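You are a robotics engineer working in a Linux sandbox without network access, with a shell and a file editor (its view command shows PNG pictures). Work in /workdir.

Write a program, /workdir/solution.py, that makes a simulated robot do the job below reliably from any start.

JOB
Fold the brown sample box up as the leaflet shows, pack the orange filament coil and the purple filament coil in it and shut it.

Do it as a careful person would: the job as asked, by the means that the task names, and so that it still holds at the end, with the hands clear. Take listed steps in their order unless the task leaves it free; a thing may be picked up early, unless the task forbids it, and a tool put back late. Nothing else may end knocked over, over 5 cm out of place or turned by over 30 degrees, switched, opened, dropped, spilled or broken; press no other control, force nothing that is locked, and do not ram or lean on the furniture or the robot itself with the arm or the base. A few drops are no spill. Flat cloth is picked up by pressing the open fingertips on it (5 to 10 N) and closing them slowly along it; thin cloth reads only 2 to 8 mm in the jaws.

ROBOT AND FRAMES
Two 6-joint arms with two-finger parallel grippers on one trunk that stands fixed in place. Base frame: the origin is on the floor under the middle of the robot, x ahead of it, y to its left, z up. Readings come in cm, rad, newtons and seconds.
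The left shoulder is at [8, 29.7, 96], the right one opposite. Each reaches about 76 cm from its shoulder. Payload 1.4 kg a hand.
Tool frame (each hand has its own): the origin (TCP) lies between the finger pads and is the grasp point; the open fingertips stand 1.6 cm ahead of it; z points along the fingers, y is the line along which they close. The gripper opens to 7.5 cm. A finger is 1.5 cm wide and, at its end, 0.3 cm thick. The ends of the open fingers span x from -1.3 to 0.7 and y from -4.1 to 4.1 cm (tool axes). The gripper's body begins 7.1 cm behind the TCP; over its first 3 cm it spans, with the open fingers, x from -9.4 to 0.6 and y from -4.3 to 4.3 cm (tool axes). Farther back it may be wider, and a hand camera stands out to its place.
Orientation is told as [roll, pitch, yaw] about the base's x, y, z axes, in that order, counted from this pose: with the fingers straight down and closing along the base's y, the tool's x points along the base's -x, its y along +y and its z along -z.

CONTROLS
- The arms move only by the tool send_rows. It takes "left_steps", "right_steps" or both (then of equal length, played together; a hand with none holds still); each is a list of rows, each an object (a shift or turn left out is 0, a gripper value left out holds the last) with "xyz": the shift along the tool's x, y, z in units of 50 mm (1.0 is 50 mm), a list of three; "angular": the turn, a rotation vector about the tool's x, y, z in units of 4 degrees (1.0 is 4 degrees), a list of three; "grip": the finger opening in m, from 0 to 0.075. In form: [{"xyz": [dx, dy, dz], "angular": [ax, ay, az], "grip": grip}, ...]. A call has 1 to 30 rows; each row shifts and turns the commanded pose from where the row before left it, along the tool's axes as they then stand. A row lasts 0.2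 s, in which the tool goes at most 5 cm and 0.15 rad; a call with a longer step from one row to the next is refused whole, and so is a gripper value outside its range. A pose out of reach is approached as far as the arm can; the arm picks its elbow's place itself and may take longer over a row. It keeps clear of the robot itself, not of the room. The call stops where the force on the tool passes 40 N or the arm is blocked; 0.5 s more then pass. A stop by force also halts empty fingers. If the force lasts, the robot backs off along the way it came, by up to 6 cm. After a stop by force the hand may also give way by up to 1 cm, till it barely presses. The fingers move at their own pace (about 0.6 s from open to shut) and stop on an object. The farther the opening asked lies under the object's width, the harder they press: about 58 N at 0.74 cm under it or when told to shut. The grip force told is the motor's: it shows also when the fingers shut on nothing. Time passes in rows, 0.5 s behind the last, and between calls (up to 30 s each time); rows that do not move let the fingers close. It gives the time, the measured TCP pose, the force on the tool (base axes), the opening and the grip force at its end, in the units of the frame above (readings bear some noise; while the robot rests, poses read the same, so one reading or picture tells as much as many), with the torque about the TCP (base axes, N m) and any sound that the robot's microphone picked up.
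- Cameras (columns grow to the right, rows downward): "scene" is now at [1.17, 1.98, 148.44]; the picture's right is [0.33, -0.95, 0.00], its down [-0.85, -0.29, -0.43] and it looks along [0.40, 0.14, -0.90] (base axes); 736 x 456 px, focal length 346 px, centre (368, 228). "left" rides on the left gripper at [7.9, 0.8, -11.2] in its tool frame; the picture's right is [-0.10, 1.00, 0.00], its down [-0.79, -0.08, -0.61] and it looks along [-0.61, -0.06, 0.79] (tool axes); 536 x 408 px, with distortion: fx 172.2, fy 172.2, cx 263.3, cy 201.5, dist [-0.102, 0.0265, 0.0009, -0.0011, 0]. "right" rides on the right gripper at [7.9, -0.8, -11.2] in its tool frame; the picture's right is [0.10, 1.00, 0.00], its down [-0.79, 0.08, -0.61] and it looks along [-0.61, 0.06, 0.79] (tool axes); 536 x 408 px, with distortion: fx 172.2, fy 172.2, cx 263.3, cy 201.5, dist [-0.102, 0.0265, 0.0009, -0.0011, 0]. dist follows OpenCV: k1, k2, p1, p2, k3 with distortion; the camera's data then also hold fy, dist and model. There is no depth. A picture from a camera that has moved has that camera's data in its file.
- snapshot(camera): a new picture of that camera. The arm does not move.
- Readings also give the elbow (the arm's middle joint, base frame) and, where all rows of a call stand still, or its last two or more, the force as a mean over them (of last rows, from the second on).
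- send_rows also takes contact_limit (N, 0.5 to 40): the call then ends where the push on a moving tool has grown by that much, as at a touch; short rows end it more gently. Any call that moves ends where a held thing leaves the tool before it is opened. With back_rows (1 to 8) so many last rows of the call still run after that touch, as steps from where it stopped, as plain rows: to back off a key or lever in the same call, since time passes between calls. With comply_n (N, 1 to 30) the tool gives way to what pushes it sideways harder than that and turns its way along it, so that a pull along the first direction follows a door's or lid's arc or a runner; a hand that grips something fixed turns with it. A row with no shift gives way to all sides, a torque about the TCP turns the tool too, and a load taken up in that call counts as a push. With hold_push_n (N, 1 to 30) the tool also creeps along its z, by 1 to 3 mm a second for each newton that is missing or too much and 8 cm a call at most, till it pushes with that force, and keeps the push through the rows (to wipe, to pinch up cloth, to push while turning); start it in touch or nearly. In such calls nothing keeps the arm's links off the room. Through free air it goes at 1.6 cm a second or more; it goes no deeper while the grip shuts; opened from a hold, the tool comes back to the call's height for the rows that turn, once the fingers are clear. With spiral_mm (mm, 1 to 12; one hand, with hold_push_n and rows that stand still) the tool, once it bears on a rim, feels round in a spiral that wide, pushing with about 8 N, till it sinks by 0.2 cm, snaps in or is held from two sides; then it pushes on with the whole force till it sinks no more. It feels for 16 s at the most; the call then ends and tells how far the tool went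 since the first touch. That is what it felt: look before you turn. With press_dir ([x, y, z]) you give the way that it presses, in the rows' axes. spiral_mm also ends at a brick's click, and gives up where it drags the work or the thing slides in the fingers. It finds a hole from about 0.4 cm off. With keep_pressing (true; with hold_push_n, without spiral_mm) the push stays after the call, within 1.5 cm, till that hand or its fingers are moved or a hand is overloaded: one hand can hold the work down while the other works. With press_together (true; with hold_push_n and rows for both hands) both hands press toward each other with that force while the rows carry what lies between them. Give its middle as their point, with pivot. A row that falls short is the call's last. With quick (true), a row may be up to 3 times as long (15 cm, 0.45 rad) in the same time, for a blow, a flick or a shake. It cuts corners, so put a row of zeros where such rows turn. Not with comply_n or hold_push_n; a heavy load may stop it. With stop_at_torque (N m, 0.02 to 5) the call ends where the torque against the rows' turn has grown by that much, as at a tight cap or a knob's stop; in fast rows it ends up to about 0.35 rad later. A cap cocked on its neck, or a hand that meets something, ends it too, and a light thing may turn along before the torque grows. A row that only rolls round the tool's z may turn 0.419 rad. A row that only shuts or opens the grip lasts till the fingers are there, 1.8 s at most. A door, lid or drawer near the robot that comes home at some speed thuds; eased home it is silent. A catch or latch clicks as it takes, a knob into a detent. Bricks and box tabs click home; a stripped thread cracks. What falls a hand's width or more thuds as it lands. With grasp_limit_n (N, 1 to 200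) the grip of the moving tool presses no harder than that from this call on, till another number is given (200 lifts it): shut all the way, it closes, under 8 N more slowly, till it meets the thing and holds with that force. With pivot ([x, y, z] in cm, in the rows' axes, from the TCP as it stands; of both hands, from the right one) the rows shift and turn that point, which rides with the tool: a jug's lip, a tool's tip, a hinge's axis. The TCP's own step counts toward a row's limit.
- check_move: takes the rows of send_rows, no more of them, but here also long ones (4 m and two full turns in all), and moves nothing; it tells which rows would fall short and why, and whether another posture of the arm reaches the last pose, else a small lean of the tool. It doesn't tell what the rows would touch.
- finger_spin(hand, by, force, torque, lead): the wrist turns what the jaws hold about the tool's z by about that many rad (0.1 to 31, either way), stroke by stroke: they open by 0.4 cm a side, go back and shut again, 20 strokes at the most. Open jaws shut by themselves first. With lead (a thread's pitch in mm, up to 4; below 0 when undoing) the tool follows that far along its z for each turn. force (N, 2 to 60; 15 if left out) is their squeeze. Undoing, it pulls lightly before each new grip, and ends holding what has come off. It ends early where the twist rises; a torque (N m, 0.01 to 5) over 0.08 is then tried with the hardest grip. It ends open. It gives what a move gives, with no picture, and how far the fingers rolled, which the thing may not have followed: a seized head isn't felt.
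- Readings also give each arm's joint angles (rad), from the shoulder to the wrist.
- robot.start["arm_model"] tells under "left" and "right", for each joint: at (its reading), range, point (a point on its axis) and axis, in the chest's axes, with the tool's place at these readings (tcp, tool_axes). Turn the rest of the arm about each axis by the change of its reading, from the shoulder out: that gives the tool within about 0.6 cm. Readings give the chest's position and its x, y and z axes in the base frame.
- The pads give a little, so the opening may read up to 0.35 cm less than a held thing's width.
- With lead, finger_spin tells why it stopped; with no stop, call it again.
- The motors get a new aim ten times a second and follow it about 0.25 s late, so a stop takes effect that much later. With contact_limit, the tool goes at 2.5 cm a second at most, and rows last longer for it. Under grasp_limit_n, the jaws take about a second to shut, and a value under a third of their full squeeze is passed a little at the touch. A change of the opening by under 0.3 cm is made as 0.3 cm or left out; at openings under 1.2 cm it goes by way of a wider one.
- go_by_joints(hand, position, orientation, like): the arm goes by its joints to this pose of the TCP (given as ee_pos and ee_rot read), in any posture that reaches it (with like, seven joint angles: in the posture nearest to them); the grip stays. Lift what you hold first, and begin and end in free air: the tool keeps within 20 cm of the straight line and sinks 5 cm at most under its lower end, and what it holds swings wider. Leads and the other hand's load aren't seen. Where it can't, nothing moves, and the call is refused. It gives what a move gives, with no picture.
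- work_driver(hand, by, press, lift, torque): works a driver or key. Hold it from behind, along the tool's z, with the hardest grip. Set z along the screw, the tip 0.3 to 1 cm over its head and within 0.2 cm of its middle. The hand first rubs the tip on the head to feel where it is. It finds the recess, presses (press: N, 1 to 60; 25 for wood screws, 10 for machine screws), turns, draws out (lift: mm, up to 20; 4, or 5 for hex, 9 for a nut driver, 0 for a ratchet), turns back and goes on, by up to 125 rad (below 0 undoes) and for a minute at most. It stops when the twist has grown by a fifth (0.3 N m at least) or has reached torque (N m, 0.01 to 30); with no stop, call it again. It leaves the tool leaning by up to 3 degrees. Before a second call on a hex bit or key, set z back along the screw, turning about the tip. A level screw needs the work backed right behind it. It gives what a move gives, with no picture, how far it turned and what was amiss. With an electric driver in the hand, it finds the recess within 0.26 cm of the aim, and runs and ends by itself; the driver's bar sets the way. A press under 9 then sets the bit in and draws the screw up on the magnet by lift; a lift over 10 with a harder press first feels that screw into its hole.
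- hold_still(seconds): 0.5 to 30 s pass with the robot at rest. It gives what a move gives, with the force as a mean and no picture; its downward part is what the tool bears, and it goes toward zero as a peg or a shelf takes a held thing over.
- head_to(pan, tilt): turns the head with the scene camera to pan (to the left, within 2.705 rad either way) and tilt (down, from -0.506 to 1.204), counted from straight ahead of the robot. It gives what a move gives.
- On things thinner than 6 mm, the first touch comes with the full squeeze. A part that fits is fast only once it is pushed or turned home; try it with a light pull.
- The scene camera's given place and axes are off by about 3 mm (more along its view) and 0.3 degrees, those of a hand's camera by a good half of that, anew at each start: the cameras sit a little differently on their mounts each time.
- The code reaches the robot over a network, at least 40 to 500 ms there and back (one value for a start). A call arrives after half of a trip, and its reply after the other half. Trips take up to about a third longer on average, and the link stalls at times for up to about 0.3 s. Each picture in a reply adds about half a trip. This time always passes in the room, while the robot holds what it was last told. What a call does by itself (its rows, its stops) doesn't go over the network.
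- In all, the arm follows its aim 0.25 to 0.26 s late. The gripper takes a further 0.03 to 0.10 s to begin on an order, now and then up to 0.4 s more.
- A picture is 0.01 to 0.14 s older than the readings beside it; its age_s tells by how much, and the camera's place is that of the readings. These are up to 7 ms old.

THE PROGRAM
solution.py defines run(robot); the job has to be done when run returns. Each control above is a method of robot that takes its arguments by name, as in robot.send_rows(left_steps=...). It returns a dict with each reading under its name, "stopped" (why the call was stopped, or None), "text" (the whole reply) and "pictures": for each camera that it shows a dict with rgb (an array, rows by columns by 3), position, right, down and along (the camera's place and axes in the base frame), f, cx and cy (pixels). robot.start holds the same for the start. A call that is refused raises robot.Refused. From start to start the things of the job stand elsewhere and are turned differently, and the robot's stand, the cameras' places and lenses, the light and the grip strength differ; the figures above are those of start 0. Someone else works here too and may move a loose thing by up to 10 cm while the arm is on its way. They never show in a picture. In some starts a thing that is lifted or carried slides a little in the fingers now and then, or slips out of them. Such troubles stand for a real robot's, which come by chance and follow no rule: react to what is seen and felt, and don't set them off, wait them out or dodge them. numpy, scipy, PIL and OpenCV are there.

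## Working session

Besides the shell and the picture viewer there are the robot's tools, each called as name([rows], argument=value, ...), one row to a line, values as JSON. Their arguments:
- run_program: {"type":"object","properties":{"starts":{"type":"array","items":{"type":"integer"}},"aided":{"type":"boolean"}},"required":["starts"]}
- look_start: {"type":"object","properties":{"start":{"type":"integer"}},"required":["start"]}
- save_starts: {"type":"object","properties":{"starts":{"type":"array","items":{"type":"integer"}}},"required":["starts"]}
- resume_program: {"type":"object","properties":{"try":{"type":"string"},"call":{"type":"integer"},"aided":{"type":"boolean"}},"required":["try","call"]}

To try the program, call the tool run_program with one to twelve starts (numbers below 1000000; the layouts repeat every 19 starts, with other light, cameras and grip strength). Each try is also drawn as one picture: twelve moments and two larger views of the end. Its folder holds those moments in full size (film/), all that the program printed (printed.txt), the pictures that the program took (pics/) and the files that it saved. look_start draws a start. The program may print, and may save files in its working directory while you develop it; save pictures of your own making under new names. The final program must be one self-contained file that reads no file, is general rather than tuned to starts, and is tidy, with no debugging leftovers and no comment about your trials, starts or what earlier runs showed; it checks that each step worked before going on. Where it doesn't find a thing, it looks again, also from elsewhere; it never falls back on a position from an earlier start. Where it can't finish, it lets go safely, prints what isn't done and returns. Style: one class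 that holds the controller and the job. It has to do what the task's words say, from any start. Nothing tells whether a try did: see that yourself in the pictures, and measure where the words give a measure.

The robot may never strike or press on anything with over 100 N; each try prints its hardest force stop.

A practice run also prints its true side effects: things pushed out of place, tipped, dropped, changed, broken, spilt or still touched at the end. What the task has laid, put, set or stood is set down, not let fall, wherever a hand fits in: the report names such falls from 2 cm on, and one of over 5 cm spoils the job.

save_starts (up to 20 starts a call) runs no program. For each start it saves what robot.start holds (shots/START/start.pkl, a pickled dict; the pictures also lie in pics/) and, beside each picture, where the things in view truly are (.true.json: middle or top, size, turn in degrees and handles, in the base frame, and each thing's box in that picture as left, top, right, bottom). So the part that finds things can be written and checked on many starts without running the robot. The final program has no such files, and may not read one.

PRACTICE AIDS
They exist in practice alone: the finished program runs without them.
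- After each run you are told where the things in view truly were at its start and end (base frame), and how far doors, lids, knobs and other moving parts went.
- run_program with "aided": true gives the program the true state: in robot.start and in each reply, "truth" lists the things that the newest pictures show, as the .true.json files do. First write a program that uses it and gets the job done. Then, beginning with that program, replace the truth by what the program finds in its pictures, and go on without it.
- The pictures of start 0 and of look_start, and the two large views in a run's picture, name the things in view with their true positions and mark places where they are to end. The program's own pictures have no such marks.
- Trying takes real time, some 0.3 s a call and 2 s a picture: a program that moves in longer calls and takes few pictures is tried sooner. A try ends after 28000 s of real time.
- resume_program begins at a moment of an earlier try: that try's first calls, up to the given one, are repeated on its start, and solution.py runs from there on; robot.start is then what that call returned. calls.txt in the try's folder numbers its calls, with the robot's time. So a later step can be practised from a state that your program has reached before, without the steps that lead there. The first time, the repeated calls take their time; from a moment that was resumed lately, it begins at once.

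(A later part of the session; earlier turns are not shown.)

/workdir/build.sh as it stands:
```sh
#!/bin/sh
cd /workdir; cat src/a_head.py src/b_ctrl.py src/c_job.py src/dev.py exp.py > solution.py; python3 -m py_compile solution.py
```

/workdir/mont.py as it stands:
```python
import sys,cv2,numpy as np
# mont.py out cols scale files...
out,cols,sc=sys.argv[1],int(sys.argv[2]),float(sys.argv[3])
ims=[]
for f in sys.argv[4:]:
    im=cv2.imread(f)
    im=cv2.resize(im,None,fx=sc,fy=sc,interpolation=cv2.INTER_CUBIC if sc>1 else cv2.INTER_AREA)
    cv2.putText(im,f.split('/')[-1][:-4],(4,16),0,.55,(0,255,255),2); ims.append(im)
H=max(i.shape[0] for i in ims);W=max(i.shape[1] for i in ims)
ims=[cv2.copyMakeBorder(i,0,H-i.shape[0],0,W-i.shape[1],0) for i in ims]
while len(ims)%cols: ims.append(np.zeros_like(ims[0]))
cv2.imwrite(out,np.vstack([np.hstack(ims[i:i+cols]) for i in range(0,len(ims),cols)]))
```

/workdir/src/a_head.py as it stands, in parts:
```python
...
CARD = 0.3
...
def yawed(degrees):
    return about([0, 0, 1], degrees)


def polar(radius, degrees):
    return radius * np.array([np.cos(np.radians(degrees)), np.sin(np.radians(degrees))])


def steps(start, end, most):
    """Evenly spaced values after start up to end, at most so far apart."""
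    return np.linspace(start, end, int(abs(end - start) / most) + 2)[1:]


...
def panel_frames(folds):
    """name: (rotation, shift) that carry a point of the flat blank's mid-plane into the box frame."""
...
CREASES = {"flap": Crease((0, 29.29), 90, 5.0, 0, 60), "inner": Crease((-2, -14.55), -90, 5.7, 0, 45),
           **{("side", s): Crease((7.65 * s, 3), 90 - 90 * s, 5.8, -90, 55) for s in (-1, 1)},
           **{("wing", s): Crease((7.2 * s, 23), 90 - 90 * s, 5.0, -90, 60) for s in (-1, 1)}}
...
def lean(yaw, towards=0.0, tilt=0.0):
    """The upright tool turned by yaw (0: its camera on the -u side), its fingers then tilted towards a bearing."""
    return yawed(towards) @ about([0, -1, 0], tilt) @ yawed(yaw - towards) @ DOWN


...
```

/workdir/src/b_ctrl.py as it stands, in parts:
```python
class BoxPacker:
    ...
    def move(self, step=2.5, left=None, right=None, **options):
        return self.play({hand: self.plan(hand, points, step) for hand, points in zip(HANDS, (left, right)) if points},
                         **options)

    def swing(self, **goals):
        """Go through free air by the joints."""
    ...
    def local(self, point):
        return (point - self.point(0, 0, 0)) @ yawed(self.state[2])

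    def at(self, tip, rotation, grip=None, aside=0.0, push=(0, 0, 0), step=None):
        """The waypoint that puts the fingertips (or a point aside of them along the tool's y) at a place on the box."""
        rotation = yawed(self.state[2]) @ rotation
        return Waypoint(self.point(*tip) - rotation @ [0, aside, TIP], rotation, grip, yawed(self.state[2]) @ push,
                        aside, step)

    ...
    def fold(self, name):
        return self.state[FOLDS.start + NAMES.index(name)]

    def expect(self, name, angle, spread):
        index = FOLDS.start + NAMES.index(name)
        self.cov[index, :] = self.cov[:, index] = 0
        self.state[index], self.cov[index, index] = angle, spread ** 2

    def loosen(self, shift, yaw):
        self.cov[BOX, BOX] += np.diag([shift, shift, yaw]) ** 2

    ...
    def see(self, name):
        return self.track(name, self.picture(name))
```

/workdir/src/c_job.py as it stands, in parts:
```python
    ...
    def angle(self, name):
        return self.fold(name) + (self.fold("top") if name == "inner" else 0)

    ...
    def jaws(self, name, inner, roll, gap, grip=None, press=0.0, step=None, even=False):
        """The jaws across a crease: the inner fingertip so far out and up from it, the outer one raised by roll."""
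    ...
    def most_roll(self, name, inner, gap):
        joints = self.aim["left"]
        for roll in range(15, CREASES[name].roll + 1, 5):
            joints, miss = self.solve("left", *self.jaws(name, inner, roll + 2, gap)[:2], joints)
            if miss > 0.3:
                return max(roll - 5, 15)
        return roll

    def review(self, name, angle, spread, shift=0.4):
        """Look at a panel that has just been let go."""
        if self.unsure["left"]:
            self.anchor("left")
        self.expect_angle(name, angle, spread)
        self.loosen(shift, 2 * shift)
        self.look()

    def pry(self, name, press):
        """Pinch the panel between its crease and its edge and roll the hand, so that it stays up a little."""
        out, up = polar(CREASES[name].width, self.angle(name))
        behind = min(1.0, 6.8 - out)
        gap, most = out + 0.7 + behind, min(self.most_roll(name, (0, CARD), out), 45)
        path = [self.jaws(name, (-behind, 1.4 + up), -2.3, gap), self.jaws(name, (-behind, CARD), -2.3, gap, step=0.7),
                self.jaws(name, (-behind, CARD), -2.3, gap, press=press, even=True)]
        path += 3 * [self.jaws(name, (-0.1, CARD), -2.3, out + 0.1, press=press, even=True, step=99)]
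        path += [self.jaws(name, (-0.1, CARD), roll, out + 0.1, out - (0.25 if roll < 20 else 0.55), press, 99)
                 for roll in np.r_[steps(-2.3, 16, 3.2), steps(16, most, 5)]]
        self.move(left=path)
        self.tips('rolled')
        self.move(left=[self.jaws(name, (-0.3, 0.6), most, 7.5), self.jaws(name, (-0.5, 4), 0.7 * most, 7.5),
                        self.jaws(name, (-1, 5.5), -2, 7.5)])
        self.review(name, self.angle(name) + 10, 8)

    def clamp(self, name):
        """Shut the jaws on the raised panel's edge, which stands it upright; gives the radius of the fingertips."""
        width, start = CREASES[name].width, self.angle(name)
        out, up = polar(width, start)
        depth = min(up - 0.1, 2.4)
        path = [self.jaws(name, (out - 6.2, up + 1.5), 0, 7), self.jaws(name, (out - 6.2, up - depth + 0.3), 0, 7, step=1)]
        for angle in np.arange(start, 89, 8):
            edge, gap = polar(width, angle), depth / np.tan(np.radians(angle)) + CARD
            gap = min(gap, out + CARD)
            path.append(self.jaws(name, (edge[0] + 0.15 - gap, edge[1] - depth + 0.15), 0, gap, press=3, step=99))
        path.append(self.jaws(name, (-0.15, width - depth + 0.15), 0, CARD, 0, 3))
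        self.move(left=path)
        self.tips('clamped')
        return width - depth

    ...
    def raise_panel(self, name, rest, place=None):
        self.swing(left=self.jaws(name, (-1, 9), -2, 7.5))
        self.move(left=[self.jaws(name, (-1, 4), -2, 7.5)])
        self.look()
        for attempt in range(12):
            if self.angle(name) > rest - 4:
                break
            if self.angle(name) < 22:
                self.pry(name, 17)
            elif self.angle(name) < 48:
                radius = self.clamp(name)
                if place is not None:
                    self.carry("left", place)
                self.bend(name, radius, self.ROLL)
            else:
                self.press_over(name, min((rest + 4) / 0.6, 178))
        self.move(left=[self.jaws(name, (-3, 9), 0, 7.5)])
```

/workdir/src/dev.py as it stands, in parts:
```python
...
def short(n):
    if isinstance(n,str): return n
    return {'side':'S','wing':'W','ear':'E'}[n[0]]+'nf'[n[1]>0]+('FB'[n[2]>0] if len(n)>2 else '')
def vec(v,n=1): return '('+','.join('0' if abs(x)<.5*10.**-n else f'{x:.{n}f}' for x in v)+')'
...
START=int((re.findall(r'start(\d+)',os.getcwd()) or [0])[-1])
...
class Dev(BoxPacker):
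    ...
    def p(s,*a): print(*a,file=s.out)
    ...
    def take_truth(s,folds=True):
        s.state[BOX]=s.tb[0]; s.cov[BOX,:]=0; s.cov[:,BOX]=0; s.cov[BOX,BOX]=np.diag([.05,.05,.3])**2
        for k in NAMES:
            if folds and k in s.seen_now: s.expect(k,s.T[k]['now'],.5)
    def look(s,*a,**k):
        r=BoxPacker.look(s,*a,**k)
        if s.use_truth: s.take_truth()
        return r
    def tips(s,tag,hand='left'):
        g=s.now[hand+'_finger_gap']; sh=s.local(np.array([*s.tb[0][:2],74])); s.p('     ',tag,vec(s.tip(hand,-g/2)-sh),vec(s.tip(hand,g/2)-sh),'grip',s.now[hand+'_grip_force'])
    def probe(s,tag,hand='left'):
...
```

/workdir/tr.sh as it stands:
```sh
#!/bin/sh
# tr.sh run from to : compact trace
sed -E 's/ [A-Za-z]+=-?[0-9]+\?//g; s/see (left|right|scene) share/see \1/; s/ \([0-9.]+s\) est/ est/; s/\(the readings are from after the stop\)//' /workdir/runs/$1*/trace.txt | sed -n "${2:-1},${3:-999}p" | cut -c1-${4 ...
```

```bash
cd /workdir; python3 - <<'E'
s=open('/workdir/src/c_job.py').read()
i=s.index("    def pry(self"); j=s.index("    def clamp(self")
new='''    def pry(self, name, press):
        """Pinch the panel between its crease and its edge and roll the hand, so that it stays up a little."""
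        out, up = polar(CREASES[name].width, self.angle(name))
        gap, most = min(out + 1.9, 7.5), min(self.most_roll(name, (0, CARD), out), 45)
        inner, level = (out - 0.35 - gap) / 2 - 0.15, self.LEVEL
        inner = max(inner, out + 0.5 - gap)
        landed = self.jaws(name, (inner, CARD), level, gap, press=self.PRESS0, even=True)
        self.move(left=[self.jaws(name, (inner, 1.4 + up), level, gap), self.jaws(name, (inner, CARD), level, gap, step=0.7),
                        landed] + [landed._replace(grip=grip, step=99) for grip in steps(gap, out - 0.2, 0.45)])
        self.tips('pinched')
        if not self.unsure["left"]:
            self.move(left=[self.jaws(name, (-0.3, CARD), roll, out + 0.1, out - (0.5 if roll < self.LATE else 0.8),
                                      min(press, self.PRESS0 + 2 * (roll + 3)), 99)
                            for roll in np.r_[level + 1, steps(level + 1, 16, 3.2), steps(16, most, 5)]])
            self.tips('rolled')
        else:
            most = 0
        self.move(left=[self.jaws(name, (-0.3, 0.6), most, 7.5), self.jaws(name, (-0.5, 4), 0.7 * most, 7.5),
                        self.jaws(name, (-1, 5.5), -2, 7.5)])
        self.review(name, self.angle(name) + 10, 8)

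'''
open('/workdir/src/c_job.py','w').write(s[:i]+new+s[j:])
s=open('/workdir/src/dev.py').read()
s=s.replace("""'grip',s.now[hand+'_grip_force'])""","""'grip',s.now[hand+'_grip_force'],'T',vec(np.array(s.now[hand+'_wrist_torque'])@yawed(s.state[2]),2))""")
s=s.replace("""sh=s.local(np.array([*s.tb[0][:2],74])); ""","""sh=0; """)
open('/workdir/src/dev.py','w').write(s)
E
cat > exp.py <<'E'
def calib(d):
    d.take_truth()
    for k in range(2):
        d.swing(left=d.at((-3,12+3*k,10-4*k),lean(-10-40*k,-30,15+20*k),0))
        d.see('left')
def experiment(d):
    d.LEVEL=-2.3; d.PRESS0=11; d.LATE=20 if START in(37,16) else 99
    d.swing(right=d.at((-8,-45,22),lean(0),0)) if d.take_truth() is None else 0
    calib(d)
    for name in (('side',1),('side',-1),('wing',-1),('wing',1),'flap'):
        d.p('=====',name)
        d.swing(left=d.jaws(name,(-1,9),-2,7.5)); d.move(left=[d.jaws(name,(-1,4),-2,7.5)]); d.look()
        print(short(name),end=' ')
        for k in range(2):
            d.pry(name,17); print(round(d.T[name]['now']),end=' ')
        d.move(left=[d.jaws(name,(-1,9),-2,7.5)])
E
./build.sh
```

```text
(no output)
```

run_program(starts=[37,12,16,18], aided=true)

```text
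start 37: the program ran to its end; ended at 145 s after 65 calls; force stops 1, the hardest at 40 N; side effects: none; picture: runs/017_start37/film.png
truly, at the start (base frame, cm): brown sample box middle [40.6, 9.7, 74.1], turned 4.0 degrees; orange filament coil middle [24.6, -18.2, 74.8], turned -127.0 degrees; brown sample box inside top [40.6, 9.9, 74.3], turned 4.0 degrees; purple filament coil middle [56.6, -15.0, 74.8], turned 155.0 degrees; brown sample box lid flap middle [38.2, 41.3, 74.1], turned to 0.0 degrees (shut 90.0, open 0.0); brown sample box left lid wing middle [29.5, 30.9, 74.1], turned to 0.0 degrees (shut 90.0, open 0.0); brown sample box lid middle [38.9, 31.3, 74.1], turned to 0.0 degrees (shut 90.0, open 0.0); brown sample box right lid wing middle [48.3, 32.4, 74.1], turned to 0.0 degrees (shut 90.0, open 0.0); leaflet middle [61.8, 34.1, 87.3], turned -86.0 degrees; brown sample box back wall middle [39.8, 20.8, 74.1], turned to -0.0 degrees (shut 90.0, open 0.0); third computer middle [11.5, 81.0, 82.6], turned 150.0 degrees; brown sample box left back ear middle [29.3, 19.6, 74.1], turned to 0.0 degrees (shut 90.0, open 0.0); brown sample box right back ear middle [50.3, 21.3, 74.1], turned to 0.0 degrees (shut 90.0, open 0.0)
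truly, at the end (base frame, cm): brown sample box middle [39.3, 9.4, 74.1], turned 5.0 degrees; orange filament coil middle [24.6, -18.2, 74.8], turned -127.0 degrees; brown sample box inside top [39.3, 9.6, 74.3], turned 5.0 degrees; purple filament coil middle [56.6, -15.0, 74.8], turned 155.0 degrees; brown sample box lid flap middle [36.4, 40.6, 75.4], turned to 32.1 degrees (shut 90.0, open 0.0); brown sample box lid middle [37.3, 30.9, 74.1], turned to -0.0 degrees (shut 90.0, open 0.0); brown sample box left lid wing middle [28.2, 30.4, 75.4], turned to 33.1 degrees (shut 90.0, open 0.0); brown sample box right lid wing middle [46.6, 32.2, 74.2], turned to 0.5 degrees (shut 90.0, open 0.0); brown sample box back wall middle [38.2, 20.4, 74.1], turned to -0.0 degrees (shut 90.0, open 0.0); brown sample box left back ear middle [28.1, 19.2, 75.4], turned to 0.2 degrees (shut 90.0, open 0.0); brown sample box right back ear middle [48.6, 21.1, 75.0], turned to 0.1 degrees (shut 90.0, open 0.0); leaflet middle [62.4, 34.4, 87.3], turned -84.0 degrees; brown sample box left side middle [29.1, 8.4, 75.4], turned to 25.8 degrees (shut 90.0, open 0.0); brown sample box right side middle [49.7, 10.4, 75.0], turned to 17.8 degrees (shut 90.0, open 0.0); brown sample box inner wall middle [40.9, -8.0, 74.2], turned to -0.1 degrees (shut 90.0, open 0.0); brown sample box wall top middle [40.6, -4.9, 74.2], turned to -0.1 degrees (shut 90.0, open 0.0)
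truly, parts that move: brown sample box lid flap turns from 90 (shut) to 0 (open) degrees: 0 at the start, 0 to 70.5 on the way, 32.1 at the end; brown sample box left lid wing turns from 90 (shut) to 0 (open) degrees: 0 at the start, 0 to 70.7 on the way, 33.1 at the end; brown sample box lid turns from 90 (shut) to 0 (open) degrees: 0 at the start, -0.3 to 0.1 on the way, -0 at the end; brown sample box right lid wing turns from 90 (shut) to 0 (open) degrees: 0 at the start, -0.1 to 1.3 on the way, 0.5 at the end; brown sample box back wall turns from 90 (shut) to 0 (open) degrees: -0 at the start, -0.1 to 0.2 on the way, -0 at the end; brown sample box left back ear turns from 90 (shut) to 0 (open) degrees: 0 at the start, 0 to 0.3 on the way, 0.2 at the end; brown sample box right back ear turns from 90 (shut) to 0 (open) degrees: 0 at the start, 0 to 0.4 on the way, 0.1 at the end; brown sample box inner wall turns from 90 (shut) to 0 (open) degrees: -0 at the start, -0.1 to -0 on the way, -0.1 at the end
Sf 0 18 Sn 15 26 Wn 20 33 Wf 0 0 flap 20 32

start 12: the program ran to its end; ended at 148 s after 70 calls; force stops 0; side effects: none; picture: runs/017_start12/film.png
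truly, at the start (base frame, cm): brown sample box middle [36.4, 14.1, 74.2], turned -5.0 degrees; orange filament coil middle [32.3, -21.4, 74.8], turned 78.0 degrees; brown sample box inside top [36.4, 14.3, 74.3], turned -5.0 degrees; purple filament coil middle [61.8, -16.3, 74.8], turned -154.0 degrees; brown sample box left side middle [25.9, 15.0, 74.2], turned to -0.0 degrees (shut 90.0, open 0.0); brown sample box left front ear middle [25.0, 4.3, 74.2], turned to 0.0 degrees (shut 90.0, open 0.0); brown sample box front wall middle [35.5, 3.1, 74.2], turned to 0.0 degrees (shut 90.0, open 0.0); brown sample box wall top middle [35.2, -0.1, 74.2], turned to -0.0 degrees (shut 90.0, open 0.0); brown sample box inner wall middle [35.0, -3.3, 74.2], turned to -0.0 degrees (shut 90.0, open 0.0); brown sample box left back ear middle [26.8, 25.7, 74.2], turned to -0.0 degrees (shut 90.0, open 0.0); brown sample box back wall middle [37.3, 25.2, 74.2], turned to -0.1 degrees (shut 90.0, open 0.0); brown sample box right side middle [46.9, 13.3, 74.2], turned to -0.0 degrees (shut 90.0, open 0.0); brown sample box right front ear middle [46.0, 2.5, 74.2], turned to 0.0 degrees (shut 90.0, open 0.0); brown sample box right back ear middle [47.8, 24.0, 74.2], turned to -0.0 degrees (shut 90.0, open 0.0); brown sample box lid middle [38.2, 35.7, 74.2], turned to 0.0 degrees (shut 90.0, open 0.0); brown sample box left lid wing middle [28.8, 36.8, 74.2], turned to -0.0 degrees (shut 90.0, open 0.0)
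truly, at the end (base frame, cm): brown sample box middle [35.4, 13.9, 74.2], turned -3.0 degrees; orange filament coil middle [32.3, -21.4, 74.8], turned 78.0 degrees; brown sample box inside top [35.4, 14.0, 74.3], turned -3.0 degrees; purple filament coil middle [61.8, -16.3, 74.8], turned -154.0 degrees; brown sample box lid flap middle [36.8, 45.2, 75.4], turned to 30.8 degrees (shut 90.0, open 0.0); brown sample box lid middle [36.3, 35.5, 74.1], turned to 0.0 degrees (shut 90.0, open 0.0); brown sample box left lid wing middle [27.3, 36.2, 75.4], turned to 35.0 degrees (shut 90.0, open 0.0); brown sample box right lid wing middle [45.5, 35.4, 75.3], turned to 30.5 degrees (shut 90.0, open 0.0); brown sample box back wall middle [35.9, 24.9, 74.2], turned to -0.0 degrees (shut 90.0, open 0.0); brown sample box right back ear middle [46.0, 24.2, 75.6], turned to 0.1 degrees (shut 90.0, open 0.0); brown sample box left back ear middle [25.6, 25.1, 75.4], turned to 0.1 degrees (shut 90.0, open 0.0); brown sample box right side middle [45.5, 13.4, 75.6], turned to 30.3 degrees (shut 90.0, open 0.0); brown sample box left side middle [25.1, 14.3, 75.4], turned to 25.0 degrees (shut 90.0, open 0.0); brown sample box inner wall middle [34.6, -3.6, 74.2], turned to -0.1 degrees (shut 90.0, open 0.0); leaflet middle [67.3, 24.2, 87.3], turned -91.0 degrees; brown sample box wall top middle [34.7, -0.4, 74.2], turned to -0.0 degrees (shut 90.0, open 0.0)
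truly, parts that move: brown sample box left side turns from 90 (shut) to 0 (open) degrees: -0 at the start, -0 to 58.5 on the way, 25 at the end; brown sample box left front ear turns from 90 (shut) to 0 (open) degrees: 0 at the start, 0 to 0.4 on the way, 0.2 at the end; brown sample box front wall turns from 90 (shut) to 0 (open) degrees: 0 at the start, 0 to 0.6 on the way, 0.1 at the end; brown sample box wall top turns from 90 (shut) to 0 (open) degrees: -0 at the start, -0.1 to -0 on the way, -0 at the end; brown sample box inner wall turns from 90 (shut) to 0 (open) degrees: -0 at the start, -0.1 to -0 on the way, -0.1 at the end; brown sample box left back ear turns from 90 (shut) to 0 (open) degrees: -0 at the start, -0 to 0.3 on the way, 0.1 at the end; brown sample box back wall turns from 90 (shut) to 0 (open) degrees: -0.1 at the start, -0.1 to 0.2 on the way, -0 at the end; brown sample box right side turns from 90 (shut) to 0 (open) degrees: -0 at the start, -0 to 67.1 on the way, 30.3 at the end
Sf 18 31 Sn 19 26 Wn 20 35 Wf 21 31 flap 20 31

start 16: the program ran to its end; ended at 139 s after 70 calls; force stops 0; side effects: none; picture: runs/017_start16/film.png
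truly, at the start (base frame, cm): brown sample box middle [38.9, 18.0, 74.1], turned 15.0 degrees; orange filament coil middle [33.9, -20.4, 74.8], turned -92.0 degrees; brown sample box inside top [38.9, 18.2, 74.3], turned 15.0 degrees; purple filament coil middle [50.0, -16.6, 74.8], turned 62.0 degrees; brown sample box left side middle [28.7, 15.3, 74.1], turned to -0.0 degrees (shut 90.0, open 0.0); brown sample box left front ear middle [31.5, 4.9, 74.1], turned to -0.0 degrees (shut 90.0, open 0.0); brown sample box left back ear middle [26.0, 25.7, 74.1], turned to 0.0 degrees (shut 90.0, open 0.0); brown sample box front wall middle [41.7, 7.3, 74.1], turned to -0.0 degrees (shut 90.0, open 0.0); brown sample box back wall middle [36.1, 28.7, 74.1], turned to -0.0 degrees (shut 90.0, open 0.0); brown sample box wall top middle [42.6, 4.2, 74.1], turned to -0.0 degrees (shut 90.0, open 0.0); brown sample box inner wall middle [43.4, 1.1, 74.1], turned to -0.0 degrees (shut 90.0, open 0.0); brown sample box right side middle [49.1, 20.7, 74.1], turned to -0.0 degrees (shut 90.0, open 0.0); brown sample box right front ear middle [51.9, 10.3, 74.1], turned to -0.0 degrees (shut 90.0, open 0.0); brown sample box right back ear middle [46.4, 31.1, 74.1], turned to 0.0 degrees (shut 90.0, open 0.0); brown sample box left lid wing middle [24.2, 36.9, 74.1], turned to 0.0 degrees (shut 90.0, open 0.0); brown sample box lid middle [33.4, 38.9, 74.1], turned to -0.0 degrees (shut 90.0, open 0.0)
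truly, at the end (base frame, cm): brown sample box middle [38.8, 17.5, 74.1], turned 15.0 degrees; orange filament coil middle [33.9, -20.4, 74.8], turned -92.0 degrees; brown sample box inside top [38.7, 17.7, 74.3], turned 15.0 degrees; purple filament coil middle [50.0, -16.6, 74.8], turned 62.0 degrees; brown sample box lid flap middle [30.6, 47.7, 75.6], turned to 35.8 degrees (shut 90.0, open 0.0); brown sample box lid middle [33.2, 38.4, 74.2], turned to -0.0 degrees (shut 90.0, open 0.0); brown sample box right lid wing middle [42.2, 41.2, 74.5], turned to 7.7 degrees (shut 90.0, open 0.0); brown sample box left lid wing middle [23.9, 36.3, 74.2], turned to 0.1 degrees (shut 90.0, open 0.0); brown sample box back wall middle [35.9, 28.2, 74.2], turned to 0.0 degrees (shut 90.0, open 0.0); brown sample box right back ear middle [45.9, 30.6, 75.4], turned to 0.2 degrees (shut 90.0, open 0.0); brown sample box left back ear middle [26.0, 25.2, 75.3], turned to 0.2 degrees (shut 90.0, open 0.0); third computer middle [21.5, 81.0, 82.6], turned 150.0 degrees; brown sample box right side middle [48.7, 20.2, 75.4], turned to 25.9 degrees (shut 90.0, open 0.0); brown sample box left side middle [28.8, 14.8, 75.3], turned to 24.1 degrees (shut 90.0, open 0.0); brown sample box inner wall middle [43.3, 0.6, 74.2], turned to -0.1 degrees (shut 90.0, open 0.0); brown sample box wall top middle [42.5, 3.7, 74.2], turned to -0.0 degrees (shut 90.0, open 0.0)
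truly, parts that move: brown sample box left side turns from 90 (shut) to 0 (open) degrees: -0 at the start, -0 to 57.3 on the way, 24.1 at the end; brown sample box left front ear turns from 90 (shut) to 0 (open) degrees: -0 at the start, -0 to 0.4 on the way, 0.3 at the end; brown sample box left back ear turns from 90 (shut) to 0 (open) degrees: 0 at the start, 0 to 0.3 on the way, 0.2 at the end; brown sample box front wall turns from 90 (shut) to 0 (open) degrees: -0 at the start, -0 to 0.7 on the way, 0.1 at the end; brown sample box back wall turns from 90 (shut) to 0 (open) degrees: -0 at the start, -0.1 to 0.2 on the way, 0 at the end; brown sample box wall top turns from 90 (shut) to 0 (open) degrees: -0 at the start, -0.1 to -0 on the way, -0 at the end; brown sample box inner wall turns from 90 (shut) to 0 (open) degrees: -0 at the start, -0.1 to -0 on the way, -0.1 at the end; brown sample box right side turns from 90 (shut) to 0 (open) degrees: -0 at the start, -0 to 59.4 on the way, 25.9 at the end
Sf 11 26 Sn 7 24 Wn 0 0 Wf 8 8 flap 20 36

start 18: the program ran to its end; ended at 148 s after 69 calls; force stops 0; side effects: none; picture: runs/017_start18/film.png
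truly, at the start (base frame, cm): brown sample box middle [40.6, 9.7, 74.1], turned 4.0 degrees; orange filament coil middle [24.6, -18.2, 74.8], turned -127.0 degrees; brown sample box inside top [40.6, 9.9, 74.3], turned 4.0 degrees; purple filament coil middle [56.6, -15.0, 74.8], turned 155.0 degrees; brown sample box back wall middle [39.8, 20.8, 74.1], turned to -0.0 degrees (shut 90.0, open 0.0); brown sample box left back ear middle [29.3, 19.6, 74.1], turned to 0.0 degrees (shut 90.0, open 0.0); brown sample box left side middle [30.1, 8.9, 74.1], turned to -0.0 degrees (shut 90.0, open 0.0); brown sample box lid middle [38.9, 31.3, 74.1], turned to 0.0 degrees (shut 90.0, open 0.0); brown sample box left lid wing middle [29.5, 30.9, 74.1], turned to 0.0 degrees (shut 90.0, open 0.0); brown sample box right back ear middle [50.3, 21.3, 74.1], turned to 0.0 degrees (shut 90.0, open 0.0); brown sample box right side middle [51.2, 10.5, 74.1], turned to -0.0 degrees (shut 90.0, open 0.0); brown sample box front wall middle [41.5, -1.3, 74.1], turned to -0.0 degrees (shut 90.0, open 0.0); brown sample box left front ear middle [31.0, -1.8, 74.1], turned to -0.0 degrees (shut 90.0, open 0.0); brown sample box right lid wing middle [48.3, 32.4, 74.1], turned to 0.0 degrees (shut 90.0, open 0.0); brown sample box wall top middle [41.7, -4.5, 74.1], turned to -0.0 degrees (shut 90.0, open 0.0); brown sample box right front ear middle [52.0, -0.2, 74.1], turned to -0.0 degrees (shut 90.0, open 0.0)
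truly, at the end (base frame, cm): brown sample box middle [38.8, 9.7, 74.2], turned 5.0 degrees; orange filament coil middle [24.6, -18.2, 74.8], turned -127.0 degrees; brown sample box inside top [38.7, 9.9, 74.3], turned 5.0 degrees; purple filament coil middle [56.6, -15.0, 74.8], turned 155.0 degrees; brown sample box lid flap middle [35.8, 41.0, 75.3], turned to 26.9 degrees (shut 90.0, open 0.0); brown sample box lid middle [36.7, 31.2, 74.1], turned to 0.0 degrees (shut 90.0, open 0.0); brown sample box left lid wing middle [27.7, 30.7, 75.4], turned to 33.5 degrees (shut 90.0, open 0.0); brown sample box right lid wing middle [46.1, 32.4, 74.5], turned to 10.0 degrees (shut 90.0, open 0.0); brown sample box back wall middle [37.7, 20.7, 74.2], turned to -0.0 degrees (shut 90.0, open 0.0); brown sample box left back ear middle [27.6, 19.4, 75.5], turned to 0.4 degrees (shut 90.0, open 0.0); brown sample box right back ear middle [48.0, 21.4, 75.3], turned to 0.2 degrees (shut 90.0, open 0.0); leaflet middle [62.5, 34.3, 87.3], turned -84.0 degrees; brown sample box left side middle [28.5, 8.7, 75.4], turned to 26.3 degrees (shut 90.0, open 0.0); brown sample box right side middle [49.1, 10.7, 75.3], turned to 22.2 degrees (shut 90.0, open 0.0); brown sample box inner wall middle [40.4, -7.8, 74.2], turned to -0.1 degrees (shut 90.0, open 0.0); brown sample box wall top middle [40.1, -4.6, 74.2], turned to -0.1 degrees (shut 90.0, open 0.0)
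truly, parts that move: brown sample box back wall turns from 90 (shut) to 0 (open) degrees: -0 at the start, -0.1 to 0.1 on the way, -0 at the end; brown sample box left back ear turns from 90 (shut) to 0 (open) degrees: 0 at the start, 0 to 0.6 on the way, 0.4 at the end; brown sample box left side turns from 90 (shut) to 0 (open) degrees: -0 at the start, -0 to 60 on the way, 26.3 at the end; brown sample box lid turns from 90 (shut) to 0 (open) degrees: 0 at the start, -0.1 to 0.1 on the way, 0 at the end; brown sample box left lid wing turns from 90 (shut) to 0 (open) degrees: 0 at the start, 0 to 70.9 on the way, 33.5 at the end; brown sample box right back ear turns from 90 (shut) to 0 (open) degrees: 0 at the start, 0 to 0.5 on the way, 0.2 at the end; brown sample box right side turns from 90 (shut) to 0 (open) degrees: -0 at the start, -0 to 53.5 on the way, 22.2 at the end; brown sample box front wall turns from 90 (shut) to 0 (open) degrees: -0 at the start, -0 to 0.7 on the way, 0.1 at the end
Sf 18 23 Sn 16 27 Wn 19 34 Wf 19 10 flap 20 27
```

```bash
cd /workdir; for r in 017_start37 017_start16 017_start18; do grep -E "pinched|rolled|=====|TEXT|Error" runs/$r/trace.txt | sed -E 's/ +/ /g' | awk '/=====/{printf "\n%s",$0;next}{printf "\n   %s",$0}' | cut -c1-120 | grep -v '^$' | sed -n '1,24p'; done | awk 'NR<=62'
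```

```text
===== ('side', 1)
    TEXT stopped in row 9 (left hand): the force on the tool passed its limit at 40 N (the readings are from after the s
    pinched (6.7,2.0,0.7) (13.8,1.8,0.5) grip 0.4 T (0.03,0.09,0.03)
    pinched (7.7,2.6,0.4) (13.4,2.5,0.2) grip 7.7 T (0.16,0.42,0.07)
    rolled (6.9,2.6,0.1) (10.7,2.6,3.6) grip 14.7 T (0.10,0.35,-0.03)
===== ('side', -1)
    pinched (-13.6,3.1,0.1) (-7.8,3.2,0.3) grip 11.1 T (0.02,-0.42,-0.07)
    rolled (-11.4,3.1,3.5) (-7.3,3.1,0.2) grip 18.8 T (0.25,-0.46,0.13)
    pinched (-13.5,3.1,0.1) (-7.8,3.1,0.3) grip 7.6 T (0.02,-0.45,-0.09)
    rolled (-11.3,2.9,3.5) (-7.4,2.9,0.3) grip 17.3 T (0.19,-0.43,0.05)
===== ('wing', -1)
    pinched (-12.4,22.7,0) (-7.1,22.7,0.2) grip 22.4 T (0.05,-0.53,-0.02)
    rolled (-9.8,22.6,3.2) (-6.6,22.5,0.1) grip 8.2 T (0.22,-0.37,-0.03)
    pinched (-12.3,23.0,0.1) (-7.5,23.1,0.2) grip 8.7 T (-0.04,-0.48,-0.15)
    rolled (-10.0,23.0,2.9) (-6.9,23.0,0) grip 7.5 T (0.32,-0.26,0.01)
===== ('wing', 1)
    pinched (6.9,22.9,0.2) (11.9,22.8,0) grip 9.9 T (0.09,0.41,0.05)
    rolled (5.7,22.9,-0.6) (8.8,22.9,2.1) grip 0.0 T (0.03,0.16,-0.14)
    pinched (7.6,22.6,0.2) (12.4,22.6,0.2) grip 4.3 T (0.17,-0.10,-0.01)
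    rolled (5.8,22.6,-0.5) (8.8,22.7,2.1) grip 0.0 T (-0.01,0.14,-0.19)
===== flap
    pinched (0.1,29.0,0.3) (0,34.0,0.1) grip 11.0 T (-0.38,0.10,0.05)
    rolled (0.3,28.8,0.4) (0.2,32.0,3.4) grip 13.6 T (-0.33,-0.04,0.05)
    pinched (0.3,29.1,0.3) (0.2,33.8,0.1) grip 7.7 T (-0.31,0.17,0.04)
===== ('side', 1)
    pinched (7.5,2.9,0.3) (13.2,2.8,0.1) grip 10.5 T (0.15,0.45,0)
    TEXT stopped in row 11 (left hand): the held thing left the tool; CMD=MEAS
    rolled (8.0,3.0,1.0) (11.9,3.0,3.4) grip 0.0 T (0.02,-0.08,0.01)
    pinched (7.4,2.8,0.4) (13.0,2.9,0.2) grip 6.5 T (0.19,0.50,0)
    rolled (6.6,3.1,0) (10.4,3.1,3.4) grip 14.9 T (-0.14,0.56,-0.12)
===== ('side', -1)
    pinched (-13.5,3.2,0.1) (-7.7,3.3,0.3) grip 8.9 T (0.03,-0.39,-0.02)
    TEXT stopped in row 9 (left hand): the held thing left the tool; CMD=MEAS
    rolled (-12.5,3.2,2.7) (-8.2,3.3,0.9) grip 0.0 T (0.05,0.02,-0.04)
    pinched (-13.4,3.1,0.2) (-7.7,3.0,0.4) grip 11.2 T (0.01,-0.41,0)
    rolled (-10.9,3.1,3.9) (-7.2,3.1,0.3) grip 17.5 T (0.01,-0.39,0.05)
===== ('wing', -1)
    TEXT left hand OOR: row 2 (row 2: the arm would meet the robot's body; short by 0.3 cm and 0.0 rad)
    TEXT left hand OOR: row 1 (row 1: the arm would meet the robot's body; short by 2.2 cm and 0.052 rad)
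    pinched (-13.7,22.7,5.2) (-6.5,22.6,5.4) grip 0.0 T (0.01,0.05,0.08)
    TEXT left hand OOR: row 1 (row 1: the arm would meet the robot's body; short by 0.3 cm and 0.0 rad)
    TEXT left hand OOR: row 6 (row 6: the arm would meet the robot's body; short by 0.4 cm and 0.017 rad)
    pinched (-13.4,23.1,0.2) (-6.5,23.1,0.4) grip 0.1 T (0.04,-0.54,-0.24)
===== ('wing', 1)
    pinched (7.3,22.6,0.4) (12.2,22.5,0.2) grip 4.2 T (0.07,0.51,0.07)
    rolled (5.8,22.6,-0.5) (8.9,22.6,2.2) grip 0.1 T (-0.02,0.26,-0.19)
    pinched (7.6,22.5,0.4) (12.4,22.6,0.3) grip 3.9 T (0.13,0.03,0.02)
    TEXT stopped in row 13 (left hand): the arm was blocked (hand on something outside); CMD=MEAS
===== ('side', 1)
    pinched (7.4,2.1,0.4) (13.2,2.0,0.2) grip 5.5 T (0.20,0.46,0.06)
    rolled (6.6,2.2,-0.1) (10.7,2.1,3.5) grip 8.2 T (0.11,0.34,-0.05)
    pinched (7.7,2.5,0.2) (13.2,2.4,0) grip 6.5 T (0.13,0.33,0.08)
    TEXT stopped in row 11 (left hand): the held thing left the tool; CMD=MEAS
    rolled (7.6,2.3,0.6) (11.9,2.4,3.4) grip 8.8 T (-0.14,0.30,0.02)
===== ('side', -1)
    pinched (-13.7,3.2,0.1) (-7.9,3.3,0.2) grip 9.8 T (0,-0.42,-0.08)
    rolled (-11.6,3.2,3.6) (-7.4,3.2,0.1) grip 8.5 T (0.23,-0.50,0.15)
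    pinched (-13.5,3.2,0.1) (-7.9,3.2,0.2) grip 5.5 T (0,-0.44,-0.01)
    TEXT stopped in row 12 (left hand): the held thing left the tool; CMD=MEAS
    rolled (-11.8,3.2,3.6) (-7.7,3.1,0.5) grip 5.1 T (-0.05,-0.34,0)
===== ('wing', -1)
    pinched (-12.4,22.7,0) (-7.4,22.6,0.2) grip 7.1 T (0.02,-0.51,-0.05)
```

```bash
cd /workdir; python3 - <<'E'
s=open('/workdir/src/c_job.py').read()
s=s.replace("gap, most = min(out + 1.9, 7.5)","gap, most = min(out + 1.9, 7.5)")
s=s.replace("""        inner, level = (out - 0.35 - gap) / 2 - 0.15, self.LEVEL
        inner = max(inner, out + 0.5 - gap)
        landed = self.jaws(name, (inner, CARD), level, gap, press=self.PRESS0, even=True)""","""        inner, level = out + 0.55 - gap, -2.3
        landed = self.jaws(name, (inner, CARD), level, gap, press=11, even=True)""")
s=s.replace("(0.5 if roll < self.LATE else 0.8)","(0.5 if roll < 24 else 0.8)").replace("self.PRESS0 + 2","11 + 2").replace("self.ROLL","130")
s+='''
    # ---- the ears ----

    def on_ear(self, ear, angle, height, grip, press=0.0, step=None):
        """The jaws across an ear that stands at this angle, the fingertips so far up its side wall."""
        _, side, end = ear
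        rotation, shift = panel_frames({("side", side): self.fold(("side", side)), ear: angle})[ear]
        x, z = np.array([0, side * end, 0]), np.array([-side, 0, 0])
        tip = rotation @ [side * (7.65 + height), end * (7.82 + (3.4 if side < 0 else 4.4)), 0] + shift
        return self.at(tip, rotation @ np.array([x, np.cross(z, x), z]).T, grip, 0.0, (0, 0, -press), step)

    def fold_ear(self, hand, ear, angle, press):
        start = self.fold(ear)
        self.swing(**{hand: self.on_ear(ear, start, 9, 3.5)})
        self.see(hand)
        self.move(**{hand: [self.on_ear(ear, start, 6.5, 3.5), self.on_ear(ear, start, 3.7, 3.5, step=1),
                            self.on_ear(ear, start, 3.7, 0.3), self.on_ear(ear, start, 3.7, 0, press)]})
        self.move(**{hand: [self.on_ear(ear, a, 3.7, 0, press, 99) for a in steps(start, 90, 6)]})
        self.move(**{hand: [self.on_ear(ear, a, 3.7, 0, press, 99) for a in steps(90, angle, 6)]})
        self.now = self.robot.hold_still(seconds=2)
        rest = 0.6 * angle - 5
        self.move(**{hand: [self.on_ear(ear, a, 3.7, 0, press, 99) for a in steps(angle, rest, 7)]
                     + [self.on_ear(ear, rest, 3.7, 3), self.on_ear(ear, rest, 9, 3)]})
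        self.expect(ear, rest - 10, 15)
        self.loosen(0.7, 3)
        self.see(hand)
'''
open('/workdir/src/c_job.py','w').write(s)
E
cat runs/015_start18/calls.txt | tail -5
cat > exp.py <<'E'
RESUME=('015_start18',89)
def experiment(d):
    d.fold_ear('left',('ear',-1,1),146,8)
    d.fold_ear('left',('ear',1,1),146,16)
    d.see('scene')
E
./build.sh; tail -4 runs/015_start18/trace.txt | cut -c1-150
```

```text
86 214.4 s hold_still
87 217.2 s send_rows
88 217.3 s snapshot
89 218.4 s send_rows
90 218.5 s snapshot
#87 t=217 L(-2.0,-9.9,7.2) d(0.2,0.1,0) F(1,0,-1) g7.5 inner=86 Sn=77 Sf=81 | box(38.6,17.1,-1.4)
#88 see left share 0.70 (0.2s) est top=47 inner=50 Sn=78 Sf=82 (38.0,17.1,-1.2) TRUE inner=86 Sn=77 Sf=81 | box(38.6,17.1,-1.4)
#89 t=218 L(-2.0,-11.6,9.0) d(0.4,-0.1,0.4) F(-5,4,0) g7.5 inner=86 Sn=77 Sf=81 | box(38.6,17.1,-1.4)
#90 see scene share 0.65 (0.1s) est top=47 inner=50 Sn=78 Sf=82 (38.1,17.1,-1.4) TRUE inner=86 Sn=77 Sf=81 | box(38.6,17.1,-1.4)
```

resume_program(try="015_start18", call=89, aided=true)

```text
start 18: the program ran to its end; ended at 263 s after 17 calls; force stops 1, the hardest at 40 N; side effects: none; picture: runs/018_start18/film.png
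truly, at the start (base frame, cm): brown sample box middle [40.6, 9.7, 74.1], turned 4.0 degrees; orange filament coil middle [24.6, -18.2, 74.8], turned -127.0 degrees; brown sample box inside top [40.6, 9.9, 74.3], turned 4.0 degrees; purple filament coil middle [56.6, -15.0, 74.8], turned 155.0 degrees; brown sample box back wall middle [39.8, 20.8, 74.1], turned to -0.0 degrees (shut 90.0, open 0.0); brown sample box left back ear middle [29.3, 19.6, 74.1], turned to 0.0 degrees (shut 90.0, open 0.0); brown sample box left side middle [30.1, 8.9, 74.1], turned to -0.0 degrees (shut 90.0, open 0.0); brown sample box lid middle [38.9, 31.3, 74.1], turned to 0.0 degrees (shut 90.0, open 0.0); brown sample box left lid wing middle [29.5, 30.9, 74.1], turned to 0.0 degrees (shut 90.0, open 0.0); brown sample box right back ear middle [50.3, 21.3, 74.1], turned to 0.0 degrees (shut 90.0, open 0.0); brown sample box right side middle [51.2, 10.5, 74.1], turned to -0.0 degrees (shut 90.0, open 0.0); brown sample box front wall middle [41.5, -1.3, 74.1], turned to -0.0 degrees (shut 90.0, open 0.0); brown sample box left front ear middle [31.0, -1.8, 74.1], turned to -0.0 degrees (shut 90.0, open 0.0); brown sample box right lid wing middle [48.3, 32.4, 74.1], turned to 0.0 degrees (shut 90.0, open 0.0); brown sample box wall top middle [41.7, -4.5, 74.1], turned to -0.0 degrees (shut 90.0, open 0.0); brown sample box right front ear middle [52.0, -0.2, 74.1], turned to -0.0 degrees (shut 90.0, open 0.0)
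truly, at the end (base frame, cm): brown sample box middle [39.8, 15.4, 74.1], turned 6.0 degrees; orange filament coil middle [24.6, -18.2, 74.8], turned -127.0 degrees; brown sample box inside top [39.8, 15.6, 74.3], turned 6.0 degrees; purple filament coil middle [56.6, -15.0, 74.8], turned 155.0 degrees; brown sample box right back ear middle [44.7, 24.5, 77.8], turned to 75.7 degrees (shut 90.0, open 0.0); brown sample box back wall middle [38.7, 26.4, 74.2], turned to 0.1 degrees (shut 90.0, open 0.0); brown sample box left back ear middle [33.6, 23.1, 77.6], turned to 80.5 degrees (shut 90.0, open 0.0); brown sample box right side middle [48.3, 16.3, 76.9], turned to 72.1 degrees (shut 90.0, open 0.0); brown sample box lid middle [37.6, 36.9, 74.2], turned to -0.1 degrees (shut 90.0, open 0.0); brown sample box left side middle [31.6, 14.6, 77.0], turned to 77.9 degrees (shut 90.0, open 0.0); brown sample box right lid wing middle [47.0, 38.2, 74.2], turned to 0.5 degrees (shut 90.0, open 0.0); leaflet middle [62.5, 34.3, 87.3], turned -86.0 degrees; brown sample box left lid wing middle [28.2, 36.3, 74.2], turned to 0.2 degrees (shut 90.0, open 0.0); brown sample box right front ear middle [49.3, 5.6, 76.9], turned to 0.2 degrees (shut 90.0, open 0.0); brown sample box front wall middle [40.9, 4.4, 74.2], turned to 0.1 degrees (shut 90.0, open 0.0); brown sample box left front ear middle [32.6, 3.9, 77.0], turned to -0.8 degrees (shut 90.0, open 0.0)
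truly, parts that move: brown sample box back wall turns from 90 (shut) to 0 (open) degrees: -0 at the start, -0.2 to 2.7 on the way, 0.1 at the end; brown sample box left back ear turns from 90 (shut) to 0 (open) degrees: 0 at the start, -2.6 to 144.1 on the way, 80.5 at the end; brown sample box left side turns from 90 (shut) to 0 (open) degrees: -0 at the start, -0 to 135.8 on the way, 77.9 at the end; brown sample box lid turns from 90 (shut) to 0 (open) degrees: 0 at the start, -0.3 to 0.1 on the way, -0.1 at the end; brown sample box left lid wing turns from 90 (shut) to 0 (open) degrees: 0 at the start, 0 to 0.2 on the way, 0.2 at the end; brown sample box right back ear turns from 90 (shut) to 0 (open) degrees: 0 at the start, -13.2 to 136.1 on the way, 75.7 at the end; brown sample box right side turns from 90 (shut) to 0 (open) degrees: -0 at the start, -0 to 141.2 on the way, 72.1 at the end; brown sample box front wall turns from 90 (shut) to 0 (open) degrees: -0 at the start, -0.8 to 0.7 on the way, 0.1 at the end
```

```bash
cd /workdir; ./tr.sh 018 1 40 170 | sed 's/inner=86 //'; cat runs/018_start18/calls.txt | tail -3; ls runs/018_start18/*.jpg; python3 mont.py v/a.png 2 0.8 $(ls runs/018_start18/fit*left.jpg)
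```

```text
RESUMED ('015_start18', 89) ee diff ['(0.01,-0.01,0.03)', '(0,-0.03,-0.02)']
#90 t=222 L(-9.6,11.2,8.9) d(-0.2,-0.2,0.1) F(3,0,0) g3.5 Sn=77 Sf=81 | box(38.6,17.1,-1.4)
#91 see left 0.62 est top=47 inner=50 Sn=78 Sf=82 (38.2,17.2,-1.4) TRUE Sn=77 Sf=81 | box(38.6,17.1,-1.4)
#92 t=226 L(-8.4,11.2,3.8) d(-0.4,0,-0.4) F(2,-1,9) g0.2 Sn=77 Sf=81 | box(38.6,17.1,-1.4)
#93 t=230 L(-5.1,7.8,4.5) d(-0.1,0,-0.3) F(-2,-1,8) g0.2 Sn=78 EnB=88 Sf=81 | box(38.3,16.9,-3.1)
#94 t=232 L(-6.5,5.0,4.2) d(-0.2,0,-0.2) F(2,-3,6) g0.2 Sn=77 EnB=144 Sf=81 | box(38.2,16.8,-3.6)
#96 t=239 L(-6.1,8.3,9.6) d(0.2,-0.2,0.2) F(0,0,-3) g3.0 Sn=78 EnB=81 Sf=81 | box(38.2,16.8,-4.5)
#97 see left 0.67 est top=48 inner=49 Sn=78 EnB=83 Sf=82 (37.7,17.0,-4.1) TRUE Sn=78 EnB=81 Sf=81 | box(38.2,16.8,-4.5)
#98 t=245 L(9.2,12.2,9.0) d(-0.5,-0.1,0) F(-9,0,0) g3.5 Sn=78 EnB=81 Sf=81 | box(38.2,16.8,-4.5)
#99 see left 0.65 est top=47 inner=49 Sn=78 EnB=82 Sf=82 (37.8,17.0,-4.3) TRUE Sn=78 EnB=81 Sf=81 | box(38.2,16.8,-4.5)
#100 t=249 L(8.2,12.2,3.8) d(0.2,-0.3,-1.0) F(0,1,17) g0.2 back=3 Sn=78 EnB=81 Sf=82 | box(38.2,16.8,-4.2) tilt3
#101 t=253 L(3.8,7.8,4.5) d(0.4,0.1,-0.9) F(-5,1,14) g0.2 Sn=78 EnB=80 Sf=84 EfB=78 | box(39.7,15.4,6.0)
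#102 t=256 L(5.8,4.2,4.2) d(0.1,0.1,-0.9) F(-1,1,16) g0.3 Sn=78 EnB=80 Sf=86 EfB=135 | box(39.8,15.4,6.0)
#104 t=263 L(4.6,8.4,9.7) d(-0.3,-0.1,-0.4) F(1,0,-3) g3.0 Sn=78 EnB=80 Sf=72 EfB=76 | box(39.8,15.4,5.6)
#105 see left 0.60 est top=48 inner=49 Sn=78 EnB=82 Sf=82 EfB=75 (39.3,15.6,5.5) TRUE Sn=78 EnB=80 Sf=72 EfB=76 | box(39.8,15.4,5.6)
#106 see scene 0.71 est top=47 inner=49 Sn=78 EnB=82 Sf=81 EfB=75 (39.4,15.5,5.5) TRUE Sn=78 EnB=80 Sf=72 EfB=76 | box(39.8,15.4,5.6)
104 262.8 s send_rows
105 262.9 s snapshot
106 263.3 s snapshot
runs/018_start18/fit_091_left.jpg
runs/018_start18/fit_097_left.jpg
runs/018_start18/fit_099_left.jpg
runs/018_start18/fit_105_left.jpg
runs/018_start18/fit_106_scene.jpg
```

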